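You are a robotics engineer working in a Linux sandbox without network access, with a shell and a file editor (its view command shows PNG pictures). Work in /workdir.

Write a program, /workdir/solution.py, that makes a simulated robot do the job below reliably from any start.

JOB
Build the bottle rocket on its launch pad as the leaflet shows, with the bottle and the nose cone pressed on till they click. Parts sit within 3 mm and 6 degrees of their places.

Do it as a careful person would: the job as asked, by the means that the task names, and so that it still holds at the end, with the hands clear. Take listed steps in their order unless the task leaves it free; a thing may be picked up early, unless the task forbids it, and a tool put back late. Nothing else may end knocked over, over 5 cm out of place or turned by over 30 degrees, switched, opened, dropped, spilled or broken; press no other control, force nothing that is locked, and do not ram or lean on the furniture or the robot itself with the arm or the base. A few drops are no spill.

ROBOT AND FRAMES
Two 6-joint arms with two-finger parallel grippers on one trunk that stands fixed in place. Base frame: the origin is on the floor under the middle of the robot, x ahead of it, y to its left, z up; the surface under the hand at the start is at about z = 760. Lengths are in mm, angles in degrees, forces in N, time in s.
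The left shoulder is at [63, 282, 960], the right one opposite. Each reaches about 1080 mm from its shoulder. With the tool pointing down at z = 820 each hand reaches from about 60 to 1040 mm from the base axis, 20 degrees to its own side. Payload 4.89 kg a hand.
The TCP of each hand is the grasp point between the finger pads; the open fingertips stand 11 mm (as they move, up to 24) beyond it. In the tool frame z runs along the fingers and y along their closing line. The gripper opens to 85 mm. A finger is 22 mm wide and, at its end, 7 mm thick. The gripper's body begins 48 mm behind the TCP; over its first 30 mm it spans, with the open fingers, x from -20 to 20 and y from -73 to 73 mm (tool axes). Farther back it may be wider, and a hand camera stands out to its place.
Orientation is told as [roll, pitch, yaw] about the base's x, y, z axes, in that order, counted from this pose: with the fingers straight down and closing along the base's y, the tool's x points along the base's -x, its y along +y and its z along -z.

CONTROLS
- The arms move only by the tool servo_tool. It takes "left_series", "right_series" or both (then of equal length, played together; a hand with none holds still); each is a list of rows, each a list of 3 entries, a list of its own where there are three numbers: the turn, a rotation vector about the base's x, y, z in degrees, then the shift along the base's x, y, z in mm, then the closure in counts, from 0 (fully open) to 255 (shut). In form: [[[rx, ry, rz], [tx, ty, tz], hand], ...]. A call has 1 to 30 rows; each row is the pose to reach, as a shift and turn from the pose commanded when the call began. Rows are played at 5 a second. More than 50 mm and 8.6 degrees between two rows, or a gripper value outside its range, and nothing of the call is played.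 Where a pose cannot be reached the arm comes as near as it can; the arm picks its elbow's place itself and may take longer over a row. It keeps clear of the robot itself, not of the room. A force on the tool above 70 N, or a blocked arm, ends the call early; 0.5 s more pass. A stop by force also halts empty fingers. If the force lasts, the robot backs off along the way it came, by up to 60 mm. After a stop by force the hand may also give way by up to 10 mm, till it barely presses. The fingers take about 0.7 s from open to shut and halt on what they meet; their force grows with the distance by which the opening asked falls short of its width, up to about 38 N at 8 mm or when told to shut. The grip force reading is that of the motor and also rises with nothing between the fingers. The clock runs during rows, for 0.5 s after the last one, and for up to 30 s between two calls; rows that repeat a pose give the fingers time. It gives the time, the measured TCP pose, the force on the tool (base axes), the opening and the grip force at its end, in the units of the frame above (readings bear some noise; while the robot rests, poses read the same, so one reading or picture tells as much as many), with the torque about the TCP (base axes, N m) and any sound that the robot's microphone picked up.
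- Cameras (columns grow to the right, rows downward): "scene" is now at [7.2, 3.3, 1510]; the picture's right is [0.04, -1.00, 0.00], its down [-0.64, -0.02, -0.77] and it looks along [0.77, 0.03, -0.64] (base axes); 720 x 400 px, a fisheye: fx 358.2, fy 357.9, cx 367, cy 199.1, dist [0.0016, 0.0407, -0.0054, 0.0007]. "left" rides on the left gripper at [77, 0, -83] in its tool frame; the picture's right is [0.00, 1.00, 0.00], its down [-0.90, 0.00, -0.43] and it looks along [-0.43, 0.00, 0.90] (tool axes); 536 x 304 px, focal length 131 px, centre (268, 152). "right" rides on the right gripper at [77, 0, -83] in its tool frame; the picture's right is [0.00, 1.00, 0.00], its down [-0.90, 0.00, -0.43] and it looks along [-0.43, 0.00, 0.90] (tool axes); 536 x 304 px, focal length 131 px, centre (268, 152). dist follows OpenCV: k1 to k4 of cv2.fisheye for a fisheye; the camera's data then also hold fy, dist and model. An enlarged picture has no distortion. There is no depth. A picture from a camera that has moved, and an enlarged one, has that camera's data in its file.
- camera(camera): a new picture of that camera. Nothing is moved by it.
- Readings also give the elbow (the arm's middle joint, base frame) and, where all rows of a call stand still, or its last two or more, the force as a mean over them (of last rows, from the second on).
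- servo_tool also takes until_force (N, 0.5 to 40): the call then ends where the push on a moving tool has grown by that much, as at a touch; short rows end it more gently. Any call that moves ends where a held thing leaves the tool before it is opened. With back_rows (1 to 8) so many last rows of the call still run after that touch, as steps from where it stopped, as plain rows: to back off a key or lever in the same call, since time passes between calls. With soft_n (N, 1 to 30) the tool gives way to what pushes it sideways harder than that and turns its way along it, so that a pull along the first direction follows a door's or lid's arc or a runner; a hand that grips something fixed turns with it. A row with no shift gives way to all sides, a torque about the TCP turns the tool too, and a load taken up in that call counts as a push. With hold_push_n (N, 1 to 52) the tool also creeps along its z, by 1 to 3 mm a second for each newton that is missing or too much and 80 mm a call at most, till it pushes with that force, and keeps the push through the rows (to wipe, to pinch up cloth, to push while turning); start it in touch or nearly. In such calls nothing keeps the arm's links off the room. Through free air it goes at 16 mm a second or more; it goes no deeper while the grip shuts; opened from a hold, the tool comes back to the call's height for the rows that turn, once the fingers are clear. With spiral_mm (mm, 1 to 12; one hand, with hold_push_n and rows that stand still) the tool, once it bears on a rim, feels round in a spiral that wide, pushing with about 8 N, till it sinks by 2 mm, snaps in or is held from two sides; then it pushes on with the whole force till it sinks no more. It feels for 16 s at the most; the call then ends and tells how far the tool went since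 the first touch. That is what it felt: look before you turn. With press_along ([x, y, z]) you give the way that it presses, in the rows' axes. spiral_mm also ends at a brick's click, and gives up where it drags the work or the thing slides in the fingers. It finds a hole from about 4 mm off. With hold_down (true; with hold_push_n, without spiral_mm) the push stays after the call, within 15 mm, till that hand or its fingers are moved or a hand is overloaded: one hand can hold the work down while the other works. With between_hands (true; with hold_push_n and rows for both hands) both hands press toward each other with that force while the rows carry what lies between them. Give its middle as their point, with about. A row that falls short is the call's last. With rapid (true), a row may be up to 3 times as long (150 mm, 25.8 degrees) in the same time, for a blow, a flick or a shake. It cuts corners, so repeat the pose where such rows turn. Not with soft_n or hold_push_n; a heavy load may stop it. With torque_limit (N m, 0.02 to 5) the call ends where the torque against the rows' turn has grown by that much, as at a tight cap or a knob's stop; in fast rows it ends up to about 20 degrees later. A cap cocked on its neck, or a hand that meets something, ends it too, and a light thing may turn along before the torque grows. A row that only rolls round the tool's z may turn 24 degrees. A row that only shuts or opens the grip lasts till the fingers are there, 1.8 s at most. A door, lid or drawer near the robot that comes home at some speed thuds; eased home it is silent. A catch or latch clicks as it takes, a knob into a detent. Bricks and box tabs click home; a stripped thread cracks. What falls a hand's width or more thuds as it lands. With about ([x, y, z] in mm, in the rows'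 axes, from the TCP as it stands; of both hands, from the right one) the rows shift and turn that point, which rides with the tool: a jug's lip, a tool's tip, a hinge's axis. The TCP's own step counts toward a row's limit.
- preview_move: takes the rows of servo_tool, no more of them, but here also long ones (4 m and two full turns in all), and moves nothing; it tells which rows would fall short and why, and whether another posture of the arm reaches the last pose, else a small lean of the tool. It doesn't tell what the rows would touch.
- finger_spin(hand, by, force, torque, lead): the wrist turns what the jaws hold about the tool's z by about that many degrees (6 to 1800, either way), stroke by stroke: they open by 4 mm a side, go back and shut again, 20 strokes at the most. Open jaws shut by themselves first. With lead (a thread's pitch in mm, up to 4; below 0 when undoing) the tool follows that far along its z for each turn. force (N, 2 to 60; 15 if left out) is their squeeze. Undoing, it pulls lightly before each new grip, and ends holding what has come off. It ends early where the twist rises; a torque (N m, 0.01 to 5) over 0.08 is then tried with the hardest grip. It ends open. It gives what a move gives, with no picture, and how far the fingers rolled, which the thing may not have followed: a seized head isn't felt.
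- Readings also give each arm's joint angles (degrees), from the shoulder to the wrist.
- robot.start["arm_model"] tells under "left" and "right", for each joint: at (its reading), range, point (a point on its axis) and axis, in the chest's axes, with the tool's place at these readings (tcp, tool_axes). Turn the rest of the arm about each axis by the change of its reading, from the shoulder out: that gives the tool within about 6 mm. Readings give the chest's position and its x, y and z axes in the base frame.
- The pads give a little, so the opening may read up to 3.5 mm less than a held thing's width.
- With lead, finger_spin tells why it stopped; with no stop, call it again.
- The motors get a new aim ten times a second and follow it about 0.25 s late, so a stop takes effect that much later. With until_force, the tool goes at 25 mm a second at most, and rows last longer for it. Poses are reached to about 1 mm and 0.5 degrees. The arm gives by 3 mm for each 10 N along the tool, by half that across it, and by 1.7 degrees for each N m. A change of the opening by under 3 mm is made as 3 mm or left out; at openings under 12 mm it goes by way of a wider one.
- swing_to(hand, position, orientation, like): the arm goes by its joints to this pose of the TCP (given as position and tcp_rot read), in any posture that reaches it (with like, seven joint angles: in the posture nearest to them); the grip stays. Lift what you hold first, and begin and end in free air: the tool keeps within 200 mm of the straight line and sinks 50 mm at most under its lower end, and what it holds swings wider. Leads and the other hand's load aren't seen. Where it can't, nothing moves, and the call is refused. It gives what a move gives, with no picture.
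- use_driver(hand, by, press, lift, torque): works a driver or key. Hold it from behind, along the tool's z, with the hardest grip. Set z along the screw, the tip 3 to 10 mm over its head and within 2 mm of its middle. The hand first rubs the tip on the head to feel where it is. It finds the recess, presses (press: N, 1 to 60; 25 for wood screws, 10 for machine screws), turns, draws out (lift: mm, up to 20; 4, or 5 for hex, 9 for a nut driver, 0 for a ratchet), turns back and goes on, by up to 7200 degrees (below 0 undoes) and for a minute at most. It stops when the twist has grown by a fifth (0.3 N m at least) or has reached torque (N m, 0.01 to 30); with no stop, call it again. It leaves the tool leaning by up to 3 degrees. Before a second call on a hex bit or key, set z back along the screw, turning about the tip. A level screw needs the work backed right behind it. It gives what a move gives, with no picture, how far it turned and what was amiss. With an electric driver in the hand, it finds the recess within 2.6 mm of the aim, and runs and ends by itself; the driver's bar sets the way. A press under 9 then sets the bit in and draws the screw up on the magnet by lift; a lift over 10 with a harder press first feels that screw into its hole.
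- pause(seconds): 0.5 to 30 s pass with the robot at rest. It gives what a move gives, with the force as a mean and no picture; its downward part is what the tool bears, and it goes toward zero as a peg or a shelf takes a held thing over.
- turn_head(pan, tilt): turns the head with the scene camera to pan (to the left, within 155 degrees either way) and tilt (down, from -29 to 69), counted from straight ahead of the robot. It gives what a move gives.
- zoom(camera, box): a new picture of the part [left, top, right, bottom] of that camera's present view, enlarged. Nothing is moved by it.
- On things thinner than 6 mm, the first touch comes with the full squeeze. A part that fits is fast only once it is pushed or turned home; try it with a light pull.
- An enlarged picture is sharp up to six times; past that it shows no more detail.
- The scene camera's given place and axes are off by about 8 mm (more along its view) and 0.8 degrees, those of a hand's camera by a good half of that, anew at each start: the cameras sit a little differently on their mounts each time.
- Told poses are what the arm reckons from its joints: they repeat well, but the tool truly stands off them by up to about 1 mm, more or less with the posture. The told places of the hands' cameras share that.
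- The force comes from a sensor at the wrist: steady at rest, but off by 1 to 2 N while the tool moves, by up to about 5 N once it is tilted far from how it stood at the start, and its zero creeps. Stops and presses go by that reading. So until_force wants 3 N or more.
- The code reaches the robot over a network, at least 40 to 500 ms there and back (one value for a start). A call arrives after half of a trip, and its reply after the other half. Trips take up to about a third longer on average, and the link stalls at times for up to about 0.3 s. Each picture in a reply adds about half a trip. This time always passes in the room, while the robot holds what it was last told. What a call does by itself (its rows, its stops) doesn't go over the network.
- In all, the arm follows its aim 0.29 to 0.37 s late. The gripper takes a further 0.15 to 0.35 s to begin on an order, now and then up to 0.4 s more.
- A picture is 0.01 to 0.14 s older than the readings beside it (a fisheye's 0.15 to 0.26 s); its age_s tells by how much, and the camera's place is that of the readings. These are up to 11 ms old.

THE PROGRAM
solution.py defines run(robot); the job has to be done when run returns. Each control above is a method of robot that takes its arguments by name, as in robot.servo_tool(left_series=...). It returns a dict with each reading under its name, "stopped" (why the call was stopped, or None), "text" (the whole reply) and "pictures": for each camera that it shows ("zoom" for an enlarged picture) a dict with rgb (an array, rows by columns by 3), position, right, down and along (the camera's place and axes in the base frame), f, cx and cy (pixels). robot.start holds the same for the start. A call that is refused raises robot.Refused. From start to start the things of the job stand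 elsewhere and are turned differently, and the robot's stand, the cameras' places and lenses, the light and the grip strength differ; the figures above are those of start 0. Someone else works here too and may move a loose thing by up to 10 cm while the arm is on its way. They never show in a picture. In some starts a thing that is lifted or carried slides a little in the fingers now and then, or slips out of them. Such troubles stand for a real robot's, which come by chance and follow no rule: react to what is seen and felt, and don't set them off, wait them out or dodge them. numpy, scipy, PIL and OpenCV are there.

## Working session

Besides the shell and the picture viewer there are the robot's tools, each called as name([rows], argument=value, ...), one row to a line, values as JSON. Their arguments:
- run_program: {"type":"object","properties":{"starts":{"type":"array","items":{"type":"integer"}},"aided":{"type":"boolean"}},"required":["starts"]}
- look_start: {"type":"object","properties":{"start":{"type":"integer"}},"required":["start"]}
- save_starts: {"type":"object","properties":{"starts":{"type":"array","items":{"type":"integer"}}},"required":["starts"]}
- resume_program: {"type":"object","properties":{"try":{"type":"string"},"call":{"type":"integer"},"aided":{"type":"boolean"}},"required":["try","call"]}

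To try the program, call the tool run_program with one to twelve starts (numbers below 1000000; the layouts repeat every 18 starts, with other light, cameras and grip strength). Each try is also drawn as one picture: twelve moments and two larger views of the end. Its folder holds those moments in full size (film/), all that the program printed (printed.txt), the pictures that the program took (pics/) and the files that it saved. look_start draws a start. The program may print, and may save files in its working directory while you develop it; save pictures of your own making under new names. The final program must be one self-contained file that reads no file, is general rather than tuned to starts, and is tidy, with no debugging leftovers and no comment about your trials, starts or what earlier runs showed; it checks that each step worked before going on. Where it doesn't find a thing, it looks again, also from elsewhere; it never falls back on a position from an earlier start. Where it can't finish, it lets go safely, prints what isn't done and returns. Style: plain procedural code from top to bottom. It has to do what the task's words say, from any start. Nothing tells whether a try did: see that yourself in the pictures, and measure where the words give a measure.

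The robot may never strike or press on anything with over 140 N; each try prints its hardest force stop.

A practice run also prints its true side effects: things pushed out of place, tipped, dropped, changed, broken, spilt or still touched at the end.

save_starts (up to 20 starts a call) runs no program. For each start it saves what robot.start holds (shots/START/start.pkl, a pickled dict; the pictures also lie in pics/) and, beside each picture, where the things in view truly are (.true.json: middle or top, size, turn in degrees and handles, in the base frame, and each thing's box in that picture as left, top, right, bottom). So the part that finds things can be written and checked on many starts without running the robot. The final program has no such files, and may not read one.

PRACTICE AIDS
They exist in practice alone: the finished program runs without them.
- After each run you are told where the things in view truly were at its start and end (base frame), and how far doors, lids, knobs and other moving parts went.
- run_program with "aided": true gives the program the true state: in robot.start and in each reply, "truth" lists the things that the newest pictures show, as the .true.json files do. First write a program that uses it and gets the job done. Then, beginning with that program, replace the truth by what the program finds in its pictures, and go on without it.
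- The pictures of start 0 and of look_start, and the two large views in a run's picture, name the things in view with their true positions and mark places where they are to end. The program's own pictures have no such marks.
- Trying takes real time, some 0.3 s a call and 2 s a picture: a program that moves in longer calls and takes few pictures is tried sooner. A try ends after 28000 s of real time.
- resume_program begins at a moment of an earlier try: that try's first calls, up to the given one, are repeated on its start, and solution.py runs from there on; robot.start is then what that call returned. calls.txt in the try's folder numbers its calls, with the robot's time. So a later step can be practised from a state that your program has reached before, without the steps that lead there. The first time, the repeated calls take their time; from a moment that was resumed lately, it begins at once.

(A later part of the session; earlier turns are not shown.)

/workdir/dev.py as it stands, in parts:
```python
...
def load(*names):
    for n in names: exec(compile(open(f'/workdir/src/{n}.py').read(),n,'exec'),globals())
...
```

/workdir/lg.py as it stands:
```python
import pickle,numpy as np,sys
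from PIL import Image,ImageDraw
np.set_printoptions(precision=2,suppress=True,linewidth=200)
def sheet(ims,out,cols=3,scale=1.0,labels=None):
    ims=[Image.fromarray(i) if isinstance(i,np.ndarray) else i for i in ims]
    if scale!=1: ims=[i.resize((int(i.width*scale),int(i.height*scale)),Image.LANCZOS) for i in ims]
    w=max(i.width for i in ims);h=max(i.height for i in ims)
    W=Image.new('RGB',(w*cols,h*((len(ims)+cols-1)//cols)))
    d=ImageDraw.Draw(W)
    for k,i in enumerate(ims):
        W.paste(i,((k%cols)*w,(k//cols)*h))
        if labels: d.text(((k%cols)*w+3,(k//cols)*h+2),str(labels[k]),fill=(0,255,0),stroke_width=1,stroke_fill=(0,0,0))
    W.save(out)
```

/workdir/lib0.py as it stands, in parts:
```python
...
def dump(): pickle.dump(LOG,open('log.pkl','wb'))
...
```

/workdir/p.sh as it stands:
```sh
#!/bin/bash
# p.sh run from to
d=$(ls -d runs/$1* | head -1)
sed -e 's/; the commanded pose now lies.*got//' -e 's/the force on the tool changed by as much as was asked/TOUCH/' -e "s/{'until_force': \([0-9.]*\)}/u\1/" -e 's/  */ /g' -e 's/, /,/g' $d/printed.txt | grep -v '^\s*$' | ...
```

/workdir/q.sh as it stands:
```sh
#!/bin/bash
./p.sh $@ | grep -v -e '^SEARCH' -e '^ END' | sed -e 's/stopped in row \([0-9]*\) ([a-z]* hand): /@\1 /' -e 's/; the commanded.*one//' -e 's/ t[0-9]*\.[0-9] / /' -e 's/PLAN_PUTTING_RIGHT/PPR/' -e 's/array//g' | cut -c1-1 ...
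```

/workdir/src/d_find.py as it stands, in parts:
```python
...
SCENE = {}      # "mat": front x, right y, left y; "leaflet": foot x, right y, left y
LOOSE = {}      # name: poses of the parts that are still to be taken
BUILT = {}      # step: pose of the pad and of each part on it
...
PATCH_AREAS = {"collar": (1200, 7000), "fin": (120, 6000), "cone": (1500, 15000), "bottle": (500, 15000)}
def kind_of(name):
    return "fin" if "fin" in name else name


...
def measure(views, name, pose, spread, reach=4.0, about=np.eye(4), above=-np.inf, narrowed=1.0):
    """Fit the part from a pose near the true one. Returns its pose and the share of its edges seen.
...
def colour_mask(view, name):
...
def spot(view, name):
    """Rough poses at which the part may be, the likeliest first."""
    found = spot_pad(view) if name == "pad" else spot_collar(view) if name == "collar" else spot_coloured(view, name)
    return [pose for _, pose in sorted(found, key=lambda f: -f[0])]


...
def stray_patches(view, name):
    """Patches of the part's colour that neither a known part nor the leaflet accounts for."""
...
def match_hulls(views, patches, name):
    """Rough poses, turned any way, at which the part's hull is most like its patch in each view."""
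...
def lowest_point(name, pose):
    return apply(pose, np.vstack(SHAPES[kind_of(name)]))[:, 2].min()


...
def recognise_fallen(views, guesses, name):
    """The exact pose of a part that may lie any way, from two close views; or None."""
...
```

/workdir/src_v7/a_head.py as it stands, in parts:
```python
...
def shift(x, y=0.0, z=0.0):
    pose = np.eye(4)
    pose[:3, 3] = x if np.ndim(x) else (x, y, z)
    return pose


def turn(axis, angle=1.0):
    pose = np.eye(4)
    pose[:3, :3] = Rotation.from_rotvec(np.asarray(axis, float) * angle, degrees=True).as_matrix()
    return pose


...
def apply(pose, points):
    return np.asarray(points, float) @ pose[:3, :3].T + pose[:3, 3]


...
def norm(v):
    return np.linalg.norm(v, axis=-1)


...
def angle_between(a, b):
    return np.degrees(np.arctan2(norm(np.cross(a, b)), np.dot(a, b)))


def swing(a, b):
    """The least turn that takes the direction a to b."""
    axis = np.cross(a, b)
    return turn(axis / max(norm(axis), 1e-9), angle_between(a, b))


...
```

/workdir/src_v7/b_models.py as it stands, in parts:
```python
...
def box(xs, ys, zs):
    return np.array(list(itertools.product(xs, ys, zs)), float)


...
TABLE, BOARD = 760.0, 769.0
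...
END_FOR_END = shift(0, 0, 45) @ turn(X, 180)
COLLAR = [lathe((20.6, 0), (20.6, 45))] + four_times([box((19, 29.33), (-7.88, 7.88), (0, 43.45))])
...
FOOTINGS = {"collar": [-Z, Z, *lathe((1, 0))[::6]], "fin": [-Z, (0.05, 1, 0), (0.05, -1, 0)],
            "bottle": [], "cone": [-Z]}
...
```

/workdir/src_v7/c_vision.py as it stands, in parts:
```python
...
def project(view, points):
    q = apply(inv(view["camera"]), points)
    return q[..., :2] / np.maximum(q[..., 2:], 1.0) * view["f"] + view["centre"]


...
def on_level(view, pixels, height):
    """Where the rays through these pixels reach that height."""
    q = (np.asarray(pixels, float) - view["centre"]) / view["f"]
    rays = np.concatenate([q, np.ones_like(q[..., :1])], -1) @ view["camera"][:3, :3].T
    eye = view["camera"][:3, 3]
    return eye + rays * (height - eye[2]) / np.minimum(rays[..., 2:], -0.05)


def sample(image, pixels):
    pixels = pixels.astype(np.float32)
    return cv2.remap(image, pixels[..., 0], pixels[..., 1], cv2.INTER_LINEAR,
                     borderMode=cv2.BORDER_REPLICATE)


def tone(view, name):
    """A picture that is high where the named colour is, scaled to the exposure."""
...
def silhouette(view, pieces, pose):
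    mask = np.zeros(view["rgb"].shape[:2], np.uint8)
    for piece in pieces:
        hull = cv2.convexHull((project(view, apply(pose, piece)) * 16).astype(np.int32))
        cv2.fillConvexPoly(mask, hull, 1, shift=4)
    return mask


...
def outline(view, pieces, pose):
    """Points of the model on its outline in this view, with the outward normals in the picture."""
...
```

```bash
cd /workdir && ./q.sh 047_start8 54 86 | uniq -c | cut -c1-140; python - <<'EOF'
import pickle
L=pickle.load(open('/workdir/runs/047_start8/log.pkl','rb')); print(L.keys()); print([v['n'] for v in L['views']])
EOF
cat tail.py
```

```text
      1  #54 l n4 p[753.8,37.8,856.3] r[0.0,0.1,-106.6] F[1.2,-0.2,0.3] w59.2/31 
      1 TAKE left collar 58.7 -> True
      1  #55 l n18 p[780.8,37.2,880.9] r[-15.6,-17.9,5.7] F[0.8,-0.6,0.3] w59.2/30 
      1  #56 l n5 p[780.8,37.2,881.0] r[-15.6,-17.9,5.7] F[0.8,-0.8,0.7] w71.6/0 
      1  #57 l n0 {'seconds': 1.5} p[780.8,37.2,881.0] r[-15.6,-17.9,5.7] F[0.7,-0.6,0.7] w71.6/0 
      1 DROPPED 1 [783.7 35.6 873.5]
      1  #58 l n5 p[780.8,37.2,881.0] r[-15.6,-17.9,5.7] F[0.7,-0.7,0.7] w85.1/0 
      1  #59 l n7 p[756.5,37.2,1037.6] r[-0.1,-15.0,0.1] F[1.3,-0.4,0.7] w85.1/0 
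      1  see#61 red fin [694.6 139.8 769. 6.5 0. ] moved[-0.5 0. 0. ] share 1.00 err[ 0.6 -0.5 0. 0.5] tilt0
      1  see#62 red fin [686.1 219.2 769. 6.7 0. ] moved[-0.4 0.2 0. ] share 1.00 err[1. 0.1 0. 0.7] tilt0
      1  see#63 yellow fin [690.3 179.6 769. 6.4 0. ] moved[-0.1 0.3 0. ] share 1.00 err[0.3 0.3 0. 0.4] tilt0
      1  see#64 yellow fin [698.8 100.2 769. 6. 0. ] moved[-0.1 0.4 0. ] share 1.00 err[ 0.8 -0.3 0. -0. ] tilt0
      1  #65 l n8 p[808.4,7.1,917.7] r[0.0,-17.2,-45.0] F[0.7,0.4,0.2] w85.1/0 
      1  #67 l n14 p[807.9,34.3,917.5] r[0.4,-16.9,44.9] F[1.7,-0.4,0.8] w85.1/0 
      1  fallen: none
      1  #69 l n15 p[786.1,-295.3,949.8] r[-0.4,-41.2,-45.0] F[0.8,-0.4,1.1] w85.1/0 
      1  #72 l n14 p[691.3,71.7,1037.1] r[-0.1,-14.8,30.2] F[1.2,-0.5,0.9] w85.1/0 
      1  #74 l n10 p[794.3,11.0,926.4] r[0.4,-16.8,-30.0] F[1.5,-0.7,1.0] w85.1/0 
      1  #76 l n14 p[786.8,37.7,925.4] r[-0.2,-17.3,59.9] F[1.5,0.3,0.7] w85.1/0 
      1  fallen: none
      1  #78 l n13 p[468.1,-48.7,1037.9] r[0.0,-14.9,-0.1] F[1.6,-0.4,1.3] w85.1/0 
      1  #80 l n18 p[866.7,232.5,917.5] r[-0.2,-17.0,-44.8] F[0.5,-0.9,0.2] w85.1/0 
      1  #82 l n20 p[580.3,-234.0,902.9] r[0.5,-53.1,-45.2] F[1.2,-0.4,0.5] w85.1/0 
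      5 TRAVEL no clear way
      1  #84 l n10 p[485.4,-267.8,950.5] r[-0.4,-53.0,-4.9] F[1.9,-1.2,0.9] w85.1/0 
      1  fallen: none
     24 TRAVEL no clear way
      1  #86 l n23 p[365.4,-268.0,956.5] r[-0.5,-53.0,-4.9] F[2.6,-0.9,1.2] w85.1/0 
      6 TRAVEL no clear way
dict_keys(['views', 'texts', 'scene', 'built', 'loose', 'mounts'])
[2, 4, 5, 6, 8, 10, 11, 12, 13, 14, 15, 16, 17, 22, 25, 35, 36, 37, 38, 39, 41, 43, 47, 50, 60, 61, 62, 63, 64, 66, 68, 70, 71, 73, 75, 77, 79, 81, 83, 85, 87, 88, 90, 91, 92, 93, 96, 98, 100, 103, 105, 106, 108, 109, 112, 114, 116, 118, 120, 122, 124, 126, 129, 131, 133, 135, 136, 139, 141, 143, 145, 147]


# ================= dev only
import pickle as _pk, time as _tm, traceback as _tb
np.set_printoptions(precision=1, suppress=True, linewidth=220)
_EV = []; _LOG = []; _N = [0]; _TR = {}; _VIEWS = []
def wrap(a, p): return (a + p / 2) % p - p / 2
def _p(p): return np.r_[p[:3, 3], heading(p[:3, 0]), angle_between(p[:3, 2], Z)]
_call = call
def call(robot, control, **a):
    r = _call(robot, control, **a); _N[0] += 1
    if r.get('truth'): _TR['t'] = r['truth']
    if control in ('servo_tool', 'pause'):
        h = 'left' if 'left_series' in a else 'right' if 'right_series' in a else _TR.get('h', 'left'); _TR['h'] = h
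        o = {k: v for k, v in a.items() if 'series' not in k}
        extra = {k: v for k, v in r.items() if not k.startswith(('left', 'right', 'chest', 'head', 'stopped')) and k not in ('pictures', 'text', 'truth', 'left_mean force', 'stopped', 'time_s') and v}
        print(f"  #{_N[0]} t{r.get('time_s')} {h[0]} n{len(a.get(h+'_series', []))} {o or ''} p{r[h+'_position']} r{r[h+'_tcp_rot']} F{r[h+'_force']} w{r[h+'_grip_width']}/{r[h+'_gripper_force']:.0f}", r['stopped'] or '', extra or '')
        _LOG.append(r['text'])
        if 'left the tool' in (r['stopped'] or ''): _EV.append(f"DROP#{_N[0]}")
        elif r['stopped'] and 'as much as was asked' not in r['stopped']: _EV.append(f"STOP#{_N[0]}")
        if 'spiral_mm' in a: _EV.append(f"spiral#{_N[0]}")
        if r.get('heard'): _EV.append(f"{r['heard']}#{_N[0]}")
    return r
_look = look
def look(robot, hand, point, span):
    v = _look(robot, hand, point, span); v['n'] = _N[0]; v['hand'] = hand; v['truth'] = _TR.get('t'); v['fits'] = []; _VIEWS.append(v); return v
_TN = {'pad': 'launch pad', 'collar': 'fin collar', 'fin': 'rocket fin', 'cone': 'nose cone', 'bottle': 'rocket bottle'}
_CEN = {'pad': (0, 0, 42.5), 'collar': (0, 0, 22.5), 'fin': (24.1, 0, 31), 'cone': (0, 0, 36), 'bottle': (0, 0, 73.5)}
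def _err(v, name, pose):
    k = kind_of(name); c = apply(pose, _CEN[k]); T = [t for t in v.get('truth') or [] if t['name'] == _TN[k]]
    if not T: return ''
    t = min(T, key=lambda t: norm(c - t['centre']))
    return f"err{np.r_[c - t['centre'], wrap(heading(pose[:3, 0]) - t['yaw'], 90) if k in ('fin', 'collar') else 0]} tilt{t.get('tilt')}"
_measure = measure; _Q = [0]
def measure(views, name, pose, *a, **k):
    p, s = _measure(views, name, pose, *a, **k)
    if not _Q[0]:
        print(f"    see#{views[0].get('n')} {name} {_p(p)} moved{(p - pose)[:3, 3]} share {s:.2f} {_err(views[0], name, p)}")
        for view in views: view['fits'].append((name, pose, p, s))
    return p, s
def report(view, sides, name, pose, p, s):
    print(f"    held#{view.get('n')} {name} {_p(p)} moved{(p - pose)[:3, 3]} share {s:.2f} {_err(view, name, p)}")
    if norm((p - pose)[:3, 3]) > 3: _EV.append(f"{name[:3]}{norm((p - pose)[:3, 3]):.0f}#{view.get('n')}")
    for v in [view, *sides]: v['fits'].append((name, pose, p, s))
_measure_held = measure_held
def measure_held(*a):
    _Q[0] += 1; r = _measure_held(*a); _Q[0] -= 1; return r
_pose_at_place = pose_at_place
def pose_at_place(*a):
    _Q[0] += 1; r = _pose_at_place(*a); _Q[0] -= 1
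    if r is not None:
        for v in _VIEWS[-2:]: v['fits'].append((part_of(a[1]), r, r, 1))
    return r
_recognise_fallen = recognise_fallen
def recognise_fallen(views, patches, name):
    _Q[0] += 1; p = _recognise_fallen(views, patches, name)
    if p is not None:
        s = measure(views, name, p, [.01] * 6, 1)[1]
        print(f"    fallen#{views[0].get('n')} {name} {_p(p)} ny{p[2,1]:.2f} share {s:.2f} {_err(views[1], name, p)}")
        for v in views: v['fits'].append((name, p, p, s))
    else: print('    fallen: none')
    _Q[0] -= 1; return p
_recognise = recognise
def recognise(view, name):
    _Q[0] += 1; r = _recognise(view, name); _Q[0] -= 1
    print(f"    rec#{view.get('n')} {name}", *[f"{_p(p)} {_err(view, name, p)}" for p in r])
    view['fits'] += [(name, p, p, 1) for p in r]
    return r
def _trace(n, show=lambda r: r):
    f = globals()[n]
    def g(*a, **k):
        r = f(*a, **k); print(n.upper(), *[x for x in a if isinstance(x, (str, int, float))], '->', show(r))
        if r is False: _EV.append(f'{n}!#{_N[0]}')
        return r
    globals()[n] = g
for _n in _TRACE:
    if _n in globals(): _trace(_n)
_trace('plan_step', lambda r: r and (r[1][:3, 3], round(angle_between(r[1][:3, 2], -Z))))
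_trace('plan_putting_right', lambda r: r and (r[0][:3, 3], r[0][:3, 2], r[1]))
_travel = travel
def travel(*a, **k):
    r = _travel(*a, **k)
    if r: print('TRAVEL', r)
    return r
_run = run
def run(robot):
    if 'left' not in (robot.start.get('pictures') or {}) or 'right' not in robot.start['pictures']:
        robot.start['pictures'] = {h: robot.camera(camera=h)['pictures'][h] for h in SIDE}
    try: _run(robot)
    except Exception: print(_tb.format_exc())
    keep = ('rgb', 'f', 'centre', 'tool', 'camera', 'opening', 'n', 'hand', 'truth', 'fits', 'covered', 'args')
    _pk.dump(dict(views=[{k: v[k] for k in keep if k in v} for v in _VIEWS], texts=_LOG, scene=SCENE, built=BUILT, loose=LOOSE, mounts=MOUNTS), open('log.pkl', 'wb'))
    print('.' + ' ' * 3000 + 'END', list(BUILT)[-1:], _N[0], *_EV)
```

```bash
cd /workdir && cat > t34.py <<'EOF'
# t34.py RUN n n n: collar masks in dev views
from dev import *
import dev
load('d_find'); from dev import *
def open_run(r):
    L=pickle.load(open(f'runs/{r}/log.pkl','rb'))
    SCENE.clear(); SCENE.update(L['scene']); BUILT.clear(); BUILT.update(L['built']); LOOSE.clear(); LOOSE.update(L['loose'])
    return L,{v['n']:v for v in L['views']}
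if __name__=='__main__':
    ims=[];labs=[]
    for a in sys.argv[1:]:
        r,ns=a.split(':'); L,V=open_run(r); LOOSE.pop('collar',None)
        for n in map(int,ns.split(',')):
            v=V[n]; im=v['rgb'].copy()
            P=stray_patches(v,'collar'); cv2.drawContours(im,[p[:,None] for p in P],-1,(0,0,255),1)
            f,r_,l=SCENE['leaflet']; page=apply(shift(f,0,TABLE)@turn(Y,30),[(0,r_,0),(0,l,0),(0,l,100),(0,r_,100)])
            cv2.polylines(im,[project(v,page).astype(np.int32)],True,(255,255,0))
            ims.append(im); labs.append(f'{r} {n}')
    sheet(ims,'o.png',cols=3,labels=labs)
EOF
python t34.py 047_start8:60,66,68,75,77,141; for s in 7 12 15 16; do echo == $s; ./q.sh 047_start$s | tac | sed '/DROPPED/q' | tac | grep -v "no clear\|see#" | head -14 | cut -c1-120; done
```

```text
== 7
DROPPED 0 [876.4 338.1 872.8]
 #34 l n5 p[876.2,339.7,880.3] r[-11.1,6.3,48.6] F[-0.1,0.7,0.4] w85.1/0 
 #35 l n9 p[852.2,340.5,1037.7] r[-0.4,-14.9,0.1] F[0.0,0.0,-0.8] w85.1/0 
 #41 l n8 p[851.1,344.8,917.9] r[0.3,-17.1,-45.4] F[-0.1,0.1,0.1] w85.1/0 
 #43 l n14 p[850.4,372.7,917.1] r[-0.1,-17.0,45.1] F[-0.6,-0.7,-0.2] w85.1/0 
 rest [0.99,0.85,1.09]
 fallen#42 red fin [812.4 357.7 769. -1. 0. ] ny0.00 share 0.85 err[ 1.5 -0.8 0. 0. ] tilt0
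 #45 l n14 p[814.1,303.3,918.5] r[0.2,-17.0,-45.1] F[0.1,0.5,-0.2] w85.1/0 
 #47 l n14 p[813.6,330.6,918.0] r[-0.2,-16.8,45.2] F[-0.5,-0.4,-1.4] w85.1/0 
 rest [1.0,0.85,1.1]
 fallen#46 yellow fin [778.3 318.5 769. -0.4 0. ] ny0.00 share 0.89 err[ 1.4 -0.6 0. -0.4] tilt0
 #49 l n15 p[1009.1,298.0,918.1] r[-0.1,-29.0,-45.0] F[-0.2,-0.3,0.6] w85.1/0 
 #51 l n12 p[732.0,119.0,918.2] r[0.2,-17.2,-44.9] F[0.1,0.5,0.6] w85.1/0 
 #53 l n14 p[732.5,145.2,918.0] r[-0.1,-16.9,44.8] F[-0.8,-0.2,-0.7] w85.1/0 
== 12
DROPPED 0 [908.1 -23.9 871.6]
 #34 l n5 p[907.9,-23.6,879.5] r[-6.6,-15.8,-10.8] F[0.0,-0.5,0.5] w85.3/0 
 #35 l n7 p[828.2,-23.4,1027.2] r[0.1,-27.3,0.0] F[-0.2,-0.2,1.1] w85.3/0 
 #40 l n9 p[885.7,-209.3,913.1] r[0.1,-40.8,-44.9] F[0.0,-1.6,1.5] w85.3/0 
 #42 l n7 p[847.6,-230.7,903.1] r[0.0,-53.2,-5.1] F[0.2,-0.6,2.2] w85.3/0 
 fallen: none
 #44 l n7 p[868.7,-243.0,958.9] r[-0.2,-53.0,-44.9] F[-0.3,-2.3,1.3] w85.3/0 
 #47 l n14 p[844.3,72.1,1037.6] r[0.2,-14.8,30.0] F[0.4,0.2,0.8] w85.3/0 
 #49 l n12 p[878.7,-212.7,913.5] r[0.0,-40.9,-29.9] F[-0.3,-1.6,1.3] w85.3/0 
 #52 l n12 p[621.5,-50.4,1037.7] r[-0.4,-15.3,0.0] F[0.3,-0.3,0.9] w85.3/0 
 #54 l n12 p[848.5,-248.0,958.0] r[0.4,-52.6,-45.3] F[-0.2,-2.3,1.1] w85.3/0 
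 #59 l n24 p[520.3,328.8,1000.3] r[-0.1,-0.1,0.1] F[0.4,-0.1,0.3] w85.3/0 
 #60 r n13 p[840.9,-184.8,1037.1] r[0.2,-14.8,-0.1] F[0.6,0.6,-1.0] w85.3/0 
 #62 r n8 p[927.7,-244.0,918.4] r[0.1,-17.0,-45.1] F[1.0,0.6,-0.1] w85.3/0 
== 15
DROPPED 2 [771.6 189.8 857.8]
 #119 l n5 p[769.7,189.6,865.4] r[-9.9,-46.3,25.2] F[0.7,2.0,1.8] w85.3/0 
 #120 l n7 p[745.1,189.7,1037.8] r[0.3,-15.1,0.1] F[-0.3,1.0,0.7] w85.3/0 
 #126 l n8 p[738.1,183.7,918.0] r[-0.3,-16.9,-45.0] F[0.8,1.4,1.2] w85.3/0 
 #128 l n14 p[737.0,212.6,917.2] r[0.0,-16.9,44.9] F[-0.4,0.7,0.0] w85.3/0 
 rest [1.0,0.88,1.1]
 fallen#127 red fin [700. 199.3 769. -5.2 0. ] ny-0.00 share 0.79 err[ 0. 0.1 0. -0.2] tilt0
 #130 l n14 p[803.1,98.9,917.8] r[0.0,-17.0,-45.0] F[0.2,1.3,1.3] w85.3/0 
 #132 l n14 p[802.8,127.0,917.7] r[0.2,-17.1,44.9] F[-0.5,0.6,0.2] w85.3/0 
 fallen: none
 #134 l n17 p[971.4,245.3,935.1] r[-0.2,-16.9,-44.5] F[0.3,0.5,0.9] w85.3/0 
 #136 l n19 p[696.2,120.5,1038.0] r[0.0,-15.0,29.7] F[0.1,1.3,0.3] w85.3/0 
 #138 l n10 p[803.6,109.1,917.5] r[0.1,-16.8,-30.0] F[-0.1,1.1,1.1] w85.3/0 
 #140 l n14 p[796.4,133.7,917.7] r[-0.1,-17.3,59.8] F[-0.5,0.8,0.8] w85.3/0 
== 16
DROPPED 2 [800.9 147.2 857.9]
 #84 l n5 p[802.5,145.5,865.7] r[7.2,6.7,-36.8] F[0.1,0.0,0.7] w85.3/0 
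 #85 l n8 p[779.0,145.1,1037.8] r[0.0,-15.1,0.3] F[0.5,0.8,0.1] w85.3/0 
 #91 l n8 p[855.2,174.4,917.7] r[0.0,-17.0,-45.0] F[0.4,0.3,0.1] w85.3/0 
 #93 l n14 p[855.3,201.5,917.5] r[-0.1,-16.9,44.8] F[0.3,0.8,0.7] w85.3/0 
 fallen: none
 #95 l n14 p[824.9,-52.2,918.1] r[-0.1,-17.2,-45.0] F[0.6,0.8,-0.1] w85.3/0 
 #97 l n14 p[824.4,-24.8,917.7] r[-0.1,-16.9,45.3] F[0.4,1.2,0.6] w85.3/0 
 fallen: none
 #99 l n15 p[858.0,-176.3,959.5] r[0.5,-28.9,-45.5] F[1.5,1.4,-0.6] w85.3/0 
 #101 l n8 p[843.1,-195.6,922.2] r[-0.7,-41.0,-4.3] F[1.4,3.0,0.4] w85.3/0 
 fallen: none
 #103 l n16 p[745.2,220.4,1037.2] r[0.3,-15.1,29.8] F[0.5,0.8,0.5] w85.3/0 
 #105 l n10 p[858.3,176.8,918.0] r[-0.2,-17.0,-29.9] F[0.1,1.0,-0.2] w85.3/0 
```

View /workdir/o.png

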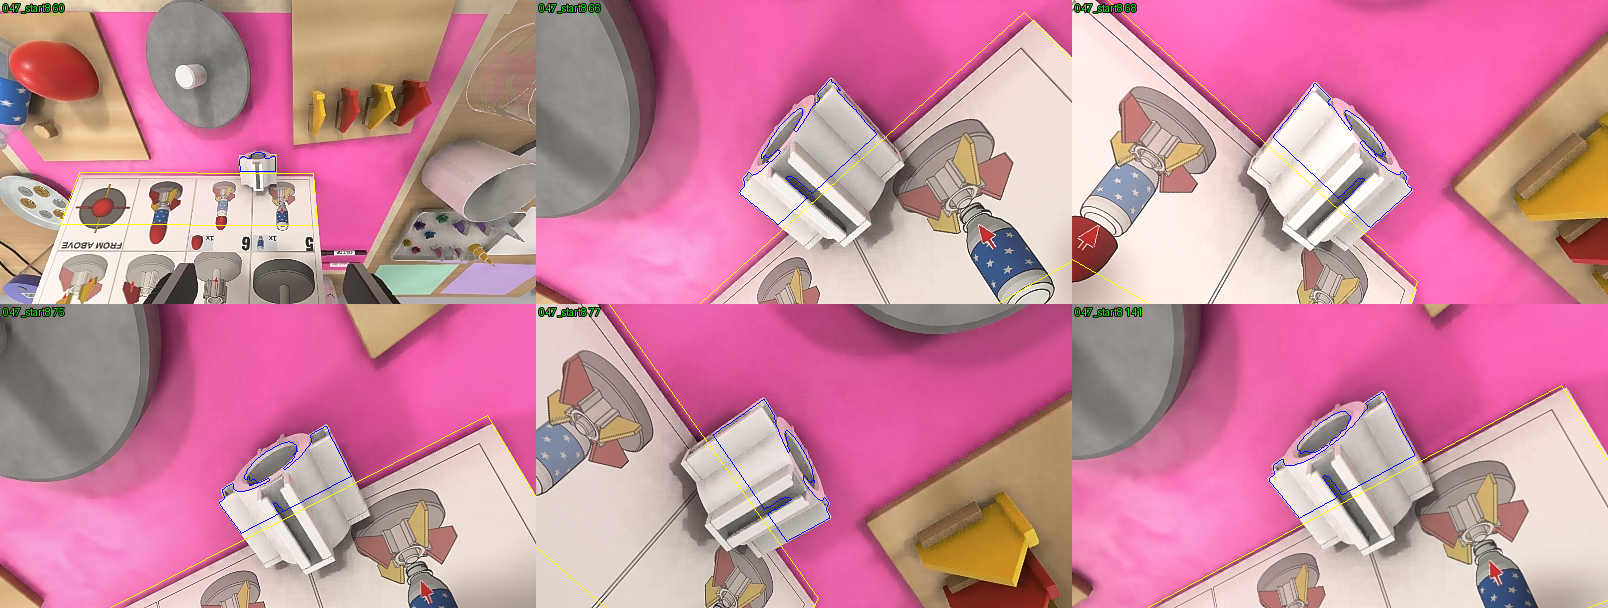

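```bash
cd /workdir && python t34.py 047_start7:36,50,52 047_start12:36,41,43 047_start15:121,131,133 047_start16:86,92,94
```

```text
(no output)
```

View /workdir/o.png

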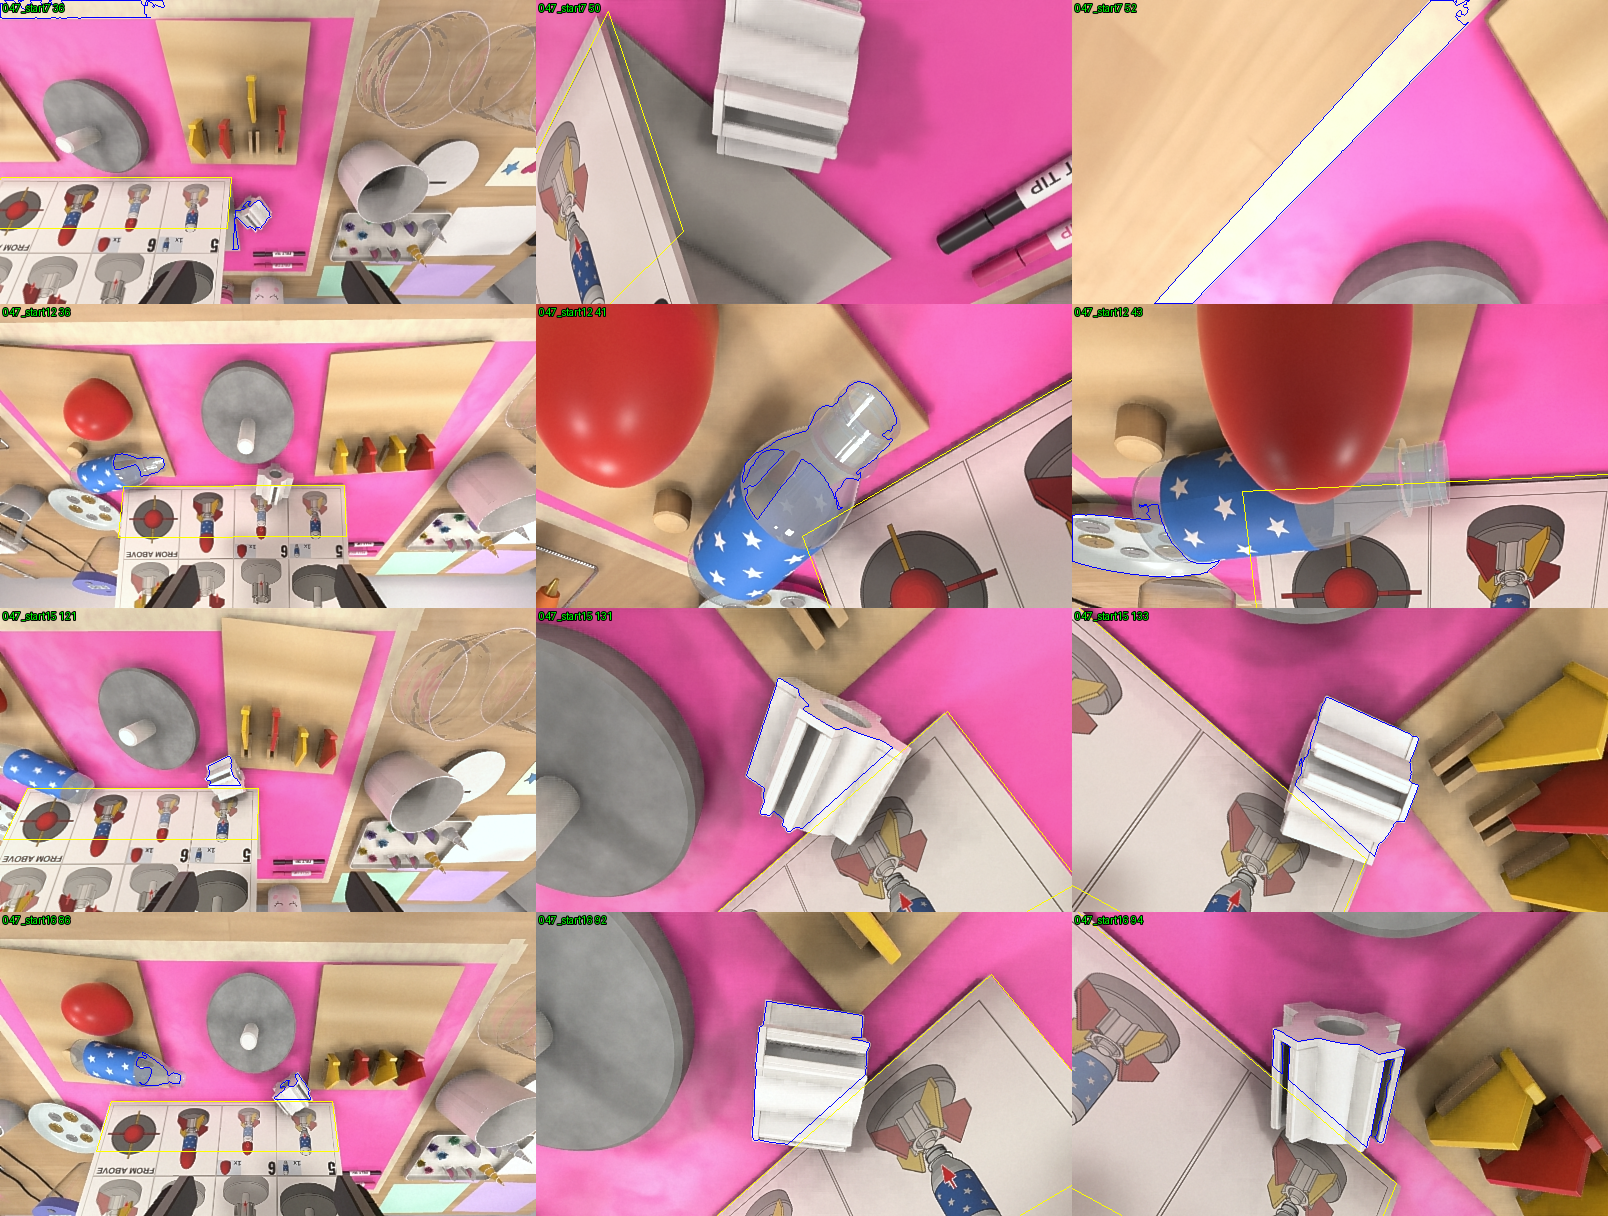

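```bash
cd /workdir && cat dev.py | head -60; ls runs | sed 's/_.*//' | uniq -c | tr '\n' ';'; nproc; python - <<'EOF'
import pickle
L=pickle.load(open('/workdir/runs/047_start8/log.pkl','rb'))
v=[v for v in L['views'] if v['n']==66][0]; print(v['f'], [t for t in v['truth'] if 'collar' in t['name']])
EOF
```

```text
import pickle,sys,glob
import numpy as np
from lg import sheet
from PIL import Image
def load(*names):
    for n in names: exec(compile(open(f'/workdir/src/{n}.py').read(),n,'exec'),globals())
load('a_head','b_models','c_vision')
def mkview(l,mount=None):
    c=l['pic']; A=np.array([c['right'],c['down'],c['along']]).T
    U,_,V=np.linalg.svd(A); A=U@V
    tool=np.eye(4); tool[:3,:3]=A@MOUNT[:3,:3].T; tool[:3,3]=l['pose'][0]
    return dict(rgb=c['rgb'],f=c['f'],centre=np.array([c['cx'],c['cy']])-.5,tool=tool,camera=tool@(MOUNT if mount is None else mount),opening=l.get('w',85.))
def draw(view,layers,pose,k=2,im=None,col=(0,255,0)):
    if im is None: im=cv2.resize(view['rgb'],None,fx=k,fy=k,interpolation=cv2.INTER_CUBIC)
    for pieces,c in layers:
        P,n=outline(view,pieces,pose)
        if not len(P): continue
        hid=hidden_by_fingers(view,apply(pose,P))
        for (u,v),h in zip(project(view,apply(pose,P)),hid):
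            cv2.circle(im,(int(round((u+.5)*k-.5)),int(round((v+.5)*k-.5))),0 if k<2 else 1,(0,255,255) if h else col,-1)
    return im
np.set_printoptions(precision=2,suppress=True,linewidth=200)
def calib(l):
    v=mkview(l); P=[apply(inv(MOUNT),p) for p in finger_pieces(v['opening'])]
    p,q=fit([v],[(P,'not bright')],v['camera'],(3,3,5,.35,.35,.35),8,fingers_hide=False)
    return MOUNT@inv(inv(v['camera'])@p)
def dataset(d):
    L=pickle.load(open(f'runs/{d}/log.pkl','rb')); T=[t for l in L for t in (l.get('truth') or [])]
    if d.startswith('004'):
        J=pickle.load(open('joint.pkl','rb')); M={h:MOUNT@shift(J[d,h][:3])@turn(J[d,h][3:]) for h in('left','right')}
    else: M={h:calib([l for l in L if l['tag']=='finger' and l['hand']==h][0]) for h in('left','right')}
    V=[]
    for l in L:
        if 'hand' in l:
            v=mkview(l,M[l['hand']]); v['tag']=l['tag']; v['hand']=l['hand']; v['truth']=l['truth']; V.append(v)
    return V,T
DS=['004_start15']+[f'005_start{s}' for s in (1,2,4,8)]
      1 002;      1 003;      1 004;      4 005;      1 006;      1 007;      2 008;      1 009;      1 010;      2 011;      2 012;      1 013;      1 014;      8 015;      1 016;      1 017;      2 018;      6 019;      4 020;      3 021;      3 022;      3 023;      3 024;     12 025;      6 026;      6 027;     12 028;      6 029;      3 030;      6 031;      6 032;      6 033;      6 034;     12 035;      4 036;     12 037;     12 038;      1 039;      4 040;      1 041;      1 042;     12 043;      1 044;     12 045;      1 046;      8 047;2
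415.1 [{'name': 'fin collar', 'centre': [800.0, 21.0, 789.0], 'size': [59.0, 59.0, 45.0], 'yaw': 92.0, 'tilt': 90, 'foot_top_z': [760.0, 819.0]}]
```

```bash
cd /workdir && cat > t35.py <<'EOF'
# collect examine pairs
from dev import *
import re,os
load('d_find'); from dev import *
out=[]
for d in sorted(glob.glob('runs/0*')):
    if not os.path.exists(d+'/log.pkl') or int(d[5:8])<20: continue
    L=pickle.load(open(d+'/log.pkl','rb'))
    if not isinstance(L,dict): continue
    V=L['views']
    for a,b in zip(V,V[1:]):
        if a['hand']!=b['hand'] or not(250<a['f']<560 and 250<b['f']<560) or norm((a['camera']-b['camera'])[:3,3])<40 or b['n']-a['n']>3: continue
        S=[(v['camera'][:3,3],on_level(v,(267.5,151.5),TABLE)) for v in (a,b)]
        A=[np.eye(3)-np.outer(q-p,q-p)/norm(q-p)**2 for p,q in S]
        c=np.linalg.solve(sum(A),sum(m@p for m,(p,_) in zip(A,S)))
        if abs(c[2]-782)>12 or norm(A[0]@(c-S[0][0]))>6: continue
        T=[t for v in (a,b) for t in v.get('truth') or [] if t['name']=='fin collar']
        if a.get('truth') is None: continue
        t=T[0] if T and norm((c-T[0]['centre'])[:2])<50 else None
        out.append(dict(d=d[5:],views=[a,b],point=c,t=t,scene=L['scene'],built=L['built'],loose=L['loose']))
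pickle.dump(out,open('pairs.pkl','wb'))
print(len(out),sum(o['t'] is not None for o in out))
for o in out:
    if o['t']: print(o['d'],o['views'][0]['n'],o['t']['centre'],o['t']['tilt'],end=' | ')
EOF
python t35.py
```

```text
659 106
021_start14 116 [726.0, 30.0, 787.0] 90 | 021_start14 157 [726.0, 30.0, 787.0] 90 | 021_start14 195 [726.0, 30.0, 787.0] 90 | 021_start14 236 [726.0, 30.0, 787.0] 90 | 021_start14 271 [657.0, 230.0, 782.0] 0 | 022_start13 132 [594.0, 212.0, 782.0] 180 | 022_start13 157 [604.0, 111.0, 787.0] 90 | 022_start13 169 [604.0, 111.0, 787.0] 90 | 022_start13 183 [604.0, 111.0, 787.0] 90 | 022_start13 195 [604.0, 111.0, 787.0] 90 | 022_start13 207 [604.0, 111.0, 787.0] 90 | 022_start13 221 [604.0, 111.0, 787.0] 90 | 022_start14 57 [807.0, 149.0, 796.0] 90 | 022_start6 98 [832.0, 130.0, 790.0] 90 | 022_start6 109 [832.0, 130.0, 790.0] 90 | 022_start6 119 [832.0, 130.0, 790.0] 90 | 022_start6 130 [832.0, 130.0, 790.0] 90 | 022_start6 140 [832.0, 130.0, 790.0] 90 | 022_start6 151 [832.0, 130.0, 790.0] 90 | 022_start6 161 [832.0, 130.0, 790.0] 90 | 023_start13 35 [683.0, 76.0, 787.0] 90 | 023_start13 47 [683.0, 76.0, 787.0] 90 | 023_start13 89 [599.0, 230.0, 782.0] 0 | 023_start13 170 [595.0, 212.0, 782.0] 180 | 023_start13 195 [604.0, 110.0, 787.0] 90 | 023_start13 210 [604.0, 110.0, 787.0] 90 | 023_start13 241 [599.0, 110.0, 782.0] 0 | 023_start14 57 [804.0, 145.0, 796.0] 90 | 023_start14 73 [804.0, 145.0, 796.0] 90 | 023_start14 139 [593.0, 111.0, 787.0] 90 | 023_start14 193 [593.0, 111.0, 787.0] 90 | 023_start14 303 [747.0, 67.0, 796.0] 90 | 023_start14 315 [747.0, 67.0, 796.0] 90 | 023_start14 435 [641.0, 251.0, 789.0] 90 | 023_start6 98 [753.0, 55.0, 787.0] 90 | 023_start6 110 [753.0, 55.0, 787.0] 90 | 023_start6 142 [699.0, 110.0, 782.0] 0 | 023_start6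 170 [705.0, 120.0, 782.0] 0 | 025_start15 26 [670.0, 193.0, 791.0] 0 | 025_start16 26 [723.0, 334.0, 791.0] 0 | 026_start8 33 [828.0, 198.0, 782.0] 0 | 027_start16 33 [716.0, 305.0, 791.0] 0 | 027_start7 34 [813.0, 119.0, 817.0] 90 | 027_start7 52 [813.0, 119.0, 817.0] 90 | 027_start7 64 [813.0, 119.0, 817.0] 90 | 027_start7 76 [813.0, 119.0, 817.0] 90 | 027_start7 100 [654.0, 110.0, 787.0] 90 | 027_start7 112 [654.0, 110.0, 787.0] 90 | 027_start7 137 [649.0, 111.0, 782.0] 0 | 029_start10 34 [768.0, -38.0, 859.0] 16 | 029_start10 46 [768.0, -38.0, 859.0] 16 | 029_start10 50 [768.0, -38.0, 859.0] 16 | 029_start10 105 [768.0, -38.0, 859.0] 16 | 029_start10 119 [768.0, -38.0, 859.0] 16 | 029_start3 45 [777.0, 175.0, 791.0] 0 | 031_start10 63 [652.0, 109.0, 782.0] 0 | 031_start10 106 [557.0, -17.0, 787.0] 90 | 031_start10 131 [651.0, 109.0, 782.0] 0 | 031_start10 163 [689.0, 120.0, 782.0] 0 | 031_start10 187 [724.0, 43.0, 793.0] 31 | 031_start11 27 [721.0, 319.0, 791.0] 0 | 031_start11 78 [606.0, 111.0, 789.0] 90 | 031_start11 112 [691.0, 129.0, 782.0] 180 | 031_start11 138 [606.0, 112.0, 789.0] 90 | 031_start11 186 [599.0, 111.0, 782.0] 0 | 031_start13 45 [734.0, -160.0, 796.0] 90 | 031_start14 46 [898.0, 61.0, 788.0] 12 | 031_start14 98 [592.0, -111.0, 789.0] 90 | 032_start0 57 [895.0, -142.0, 791.0] 0 | 032_start0 74 [895.0, -142.0, 791.0] 0 | 032_start0 86 [895.0, -142.0, 791.0] 0 | 032_start0 113 [697.0, 110.0, 782.0] 0 | 032_start16 45 [747.0, 156.0, 819.0] 90 | 032_start17 26 [840.0, 255.0, 791.0] 0 | 047_start14 99 [892.0, 22.0, 787.0] 90 | 047_start14 115 [892.0, 22.0, 787.0] 90 | 047_start14 144 [661.0, 227.0, 787.0] 90 | 047_start14 160 [661.0, 227.0, 787.0] 90 | 047_start15 72 [776.0, 107.0, 789.0] 90 | 047_start15 100 [557.0, 110.0, 789.0] 90 | 047_start15 131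 [794.0, 120.0, 790.0] 90 | 047_start15 139 [794.0, 120.0, 790.0] 90 | 047_start15 157 [794.0, 120.0, 790.0] 90 | 047_start15 197 [794.0, 120.0, 790.0] 90 | 047_start15 216 [794.0, 120.0, 790.0] 90 | 047_start16 92 [844.0, 187.0, 787.0] 90 | 047_start16 106 [844.0, 187.0, 787.0] 90 | 047_start16 151 [844.0, 187.0, 787.0] 90 | 047_start16 181 [844.0, 187.0, 787.0] 90 | 047_start17 40 [911.0, 115.0, 787.0] 90 | 047_start17 70 [706.0, 230.0, 787.0] 90 | 047_start17 89 [706.0, 230.0, 787.0] 90 | 047_start17 141 [927.0, 93.0, 787.0] 90 | 047_start17 170 [698.0, 222.0, 787.0] 90 | 047_start17 198 [701.0, 230.0, 782.0] 0 | 047_start17 223 [916.0, 160.0, 792.0] 73 | 047_start17 278 [701.0, 224.0, 787.0] 90 | 047_start17 366 [929.0, 88.0, 782.0] 0 | 047_start17 381 [929.0, 88.0, 782.0] 0 | 047_start17 399 [929.0, 88.0, 782.0] 0 | 047_start7 58 [985.0, 310.0, 789.0] 90 | 047_start7 62 [985.0, 310.0, 789.0] 90 | 047_start7 149 [985.0, 310.0, 789.0] 90 | 047_start8 66 [800.0, 21.0, 789.0] 90 | 047_start8 75 [800.0, 21.0, 789.0] 90 | 047_start8 141 [800.0, 21.0, 789.0] 90 | 
```

```bash
cd /workdir && cat > t36.py <<'EOF'
from dev import *
import dev, time, io, contextlib
load('d_find'); from dev import *
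P=pickle.load(open('pairs.pkl','rb'))
def setup(o):
    SCENE.clear(); SCENE.update(o['scene']); BUILT.clear(); BUILT.update({k:v for k,v in o['built'].items() if k=='pad'}); LOOSE.clear()
    return [dict(v) for v in o['views']]
def match_edges(views, point, name, N=12):
    offsets, found = box(range(-30, 31, 3), range(-30, 31, 3), (TABLE, BOARD)), []
    for footing, yaw in itertools.product(FOOTINGS[kind_of(name)], range(0, 90, 10)):
        pose = turn(Z, yaw) @ swing(np.array(footing,float)+1e-6, -Z)
        pass
    return found
def rests():
    out=[turn(Z,a)@flip for a in range(0,90,10) for flip in (np.eye(4),END_FOR_END)]
    out+=[turn(Z,a)@turn(Y,90)@turn(Z,r) for a in range(0,360,10) for r in (0,45)]
    return out
def match_edges(views, point, N=12):
    offsets, found = box(range(-30, 31, 3), range(-30, 31, 3), (0, BOARD - TABLE)), []
    for rest in rests():
        pose = shift(*(point - apply(rest, (0, 0, 22.5)))[:2], TABLE - lowest_point("collar", rest)) @ rest
        score = 0
        for view in views:
            points, normals = outline(view, COLLAR, pose)
            if not len(points): continue
            pixels = project(view, apply(pose, points[::2]) + offsets[:, None])
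            inner, outer = (sample(tone(view, "pale"), pixels + side * normals[::2]) for side in (-5, 5))
            score = score + np.clip(inner - outer, -0.1, 0.2).mean(1)
        if np.ndim(score): found.append((score.max(), shift(offsets[score.argmax()]) @ pose))
    return [pose for _, pose in sorted(found, key=lambda f: -f[0])[:N]]
def base(views,point):
    patches=[];g=[]
    for view in views:
        near=[p for p in stray_patches(view,'collar') if norm(on_level(view,p.mean(0),point[2])-point)<45]
        patches+=sorted(near,key=cv2.contourArea)[-1:]
        g+=[p@f for p in spot(view,'collar') for f in (np.eye(4),END_FOR_END)]
    if len(patches)==2: g+=match_hulls(views,patches,'collar')
    return g
def ev(views,g,t):
    with contextlib.redirect_stdout(io.StringIO()): p=recognise_fallen(views,g,'collar')
    if p is None: return None
    s=measure(views,'collar',p,[.01]*6,1)[1]
    w=np.mean([colour_mask(v,'collar')[silhouette(v,COLLAR,p)>0].mean() for v in views])
    return (norm(apply(p,(0,0,22.5))-t['centre']) if t else -1, abs(angle_between(p[:3,2],Z)-t['tilt']) if t else -1, s, w, p)
def one(k):
    o=P[k]; views=setup(o); t0=time.time(); b=ev(views,base(views,o['point']),o['t']); t1=time.time()
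    e=ev(views,match_edges(views,o['point']),o['t'])
    return k,b,e,t1-t0,time.time()-t1
if __name__=='__main__':
    from multiprocessing import Pool
    cv2.setNumThreads(0)
    seen=set(); K=[]
    for k,o in enumerate(P):
        key=(o['d'],tuple(np.round(o['point'][:2]/25)),o['views'][0]['hand'])
        if key not in seen and (o['t'] or o['d'][:3]=='047'): K.append(k); seen.add(key)
    print(len(K))
    R=Pool(2).map(one,K,1); pickle.dump(R,open('r36.pkl','wb'))
    f=lambda r:'--' if r is None else '%.0f/%.0f s%.2f w%.2f'%r[:4]
    for k,b,e,ta,tb in R:
        o=P[k]; good=lambda r:r is not None and r[0]<4 and r[1]<8
        if (o['t'] and not(good(b) and good(e))) or (not o['t'] and (b or e)): print(k,o['d'],o['views'][0]['n'],o['t'] and (o['t']['centre'][2],o['t']['tilt']),'base',f(b),'edge',f(e),'%.1f %.1f'%(ta,tb))
EOF
OMP_NUM_THREADS=1 timeout 570 python t36.py
```

```text
120
260 027_start7 34 (817.0, 90) base -- edge 11/1 s0.55 w0.84 6.2 1.8
264 027_start7 52 (817.0, 90) base 2/1 s0.70 w0.90 edge -- 2.9 1.7
297 029_start10 34 (859.0, 16) base -- edge -- 3.3 1.8
298 029_start10 46 (859.0, 16) base -- edge -- 2.6 1.7
299 029_start10 50 (859.0, 16) base -- edge -- 3.7 1.8
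305 029_start10 105 (859.0, 16) base -- edge -- 3.7 1.7
307 029_start10 119 (859.0, 16) base -- edge -- 2.7 1.9
431 032_start16 45 (819.0, 90) base 1/0 s0.65 w0.92 edge -- 2.7 1.6
581 047_start15 43 None base -1/-1 s0.94 w0.68 edge -- 1.6 1.9
585 047_start15 131 (790.0, 90) base -- edge 1/0 s0.79 w0.88 5.1 2.0
586 047_start15 139 (790.0, 90) base -- edge 1/1 s0.80 w0.88 5.9 1.8
587 047_start15 157 (790.0, 90) base -- edge 1/0 s0.96 w0.90 5.3 1.6
592 047_start15 197 (790.0, 90) base -- edge 1/0 s0.86 w0.86 4.7 1.8
597 047_start16 92 (787.0, 90) base -- edge 2/0 s0.50 w0.84 4.9 2.1
608 047_start16 151 (787.0, 90) base -- edge 2/0 s0.45 w0.84 5.3 1.7
625 047_start17 223 (792.0, 73) base 1/35 s0.70 w0.81 edge 1/35 s0.70 w0.81 3.0 2.0
635 047_start7 58 (789.0, 90) base -- edge 1/0 s0.78 w0.83 5.8 2.2
636 047_start7 62 (789.0, 90) base -- edge 1/0 s0.67 w0.74 4.1 2.5
651 047_start8 66 (789.0, 90) base -- edge 1/0 s0.97 w0.90 6.5 1.7
652 047_start8 75 (789.0, 90) base -- edge 1/0 s0.95 w0.90 5.5 1.6
658 047_start8 141 (789.0, 90) base -- edge 1/0 s0.61 w0.91 5.7 1.6
```

```bash
cd /workdir && cat > t37.py <<'EOF'
from t34 import *
ims=[];labs=[]
dev.PATCH_AREAS['collar']=(250,9000)
for a in sys.argv[1:]:
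    r,ns=a.split(':'); L,V=open_run(r); LOOSE.pop('collar',None)
    ns=[n for n,v in V.items() if v['f']<240 and n>30][:9] if ns=='' else map(int,ns.split(','))
    for n in ns:
        v=V[n]; im=v['rgb'].copy(); m=colour_mask(v,'collar'); im[m>0]=im[m>0]*(0.6,1,0.6)
        P=stray_patches(v,'collar'); cv2.drawContours(im,[p[:,None] for p in P],-1,(0,0,255),1)
        ims.append(im); labs.append(f'{r} {n} {len(P)}')
sheet(ims,'o.png',cols=3,labels=labs)
EOF
python t37.py 047_start12:
```

```text
(no output)
```

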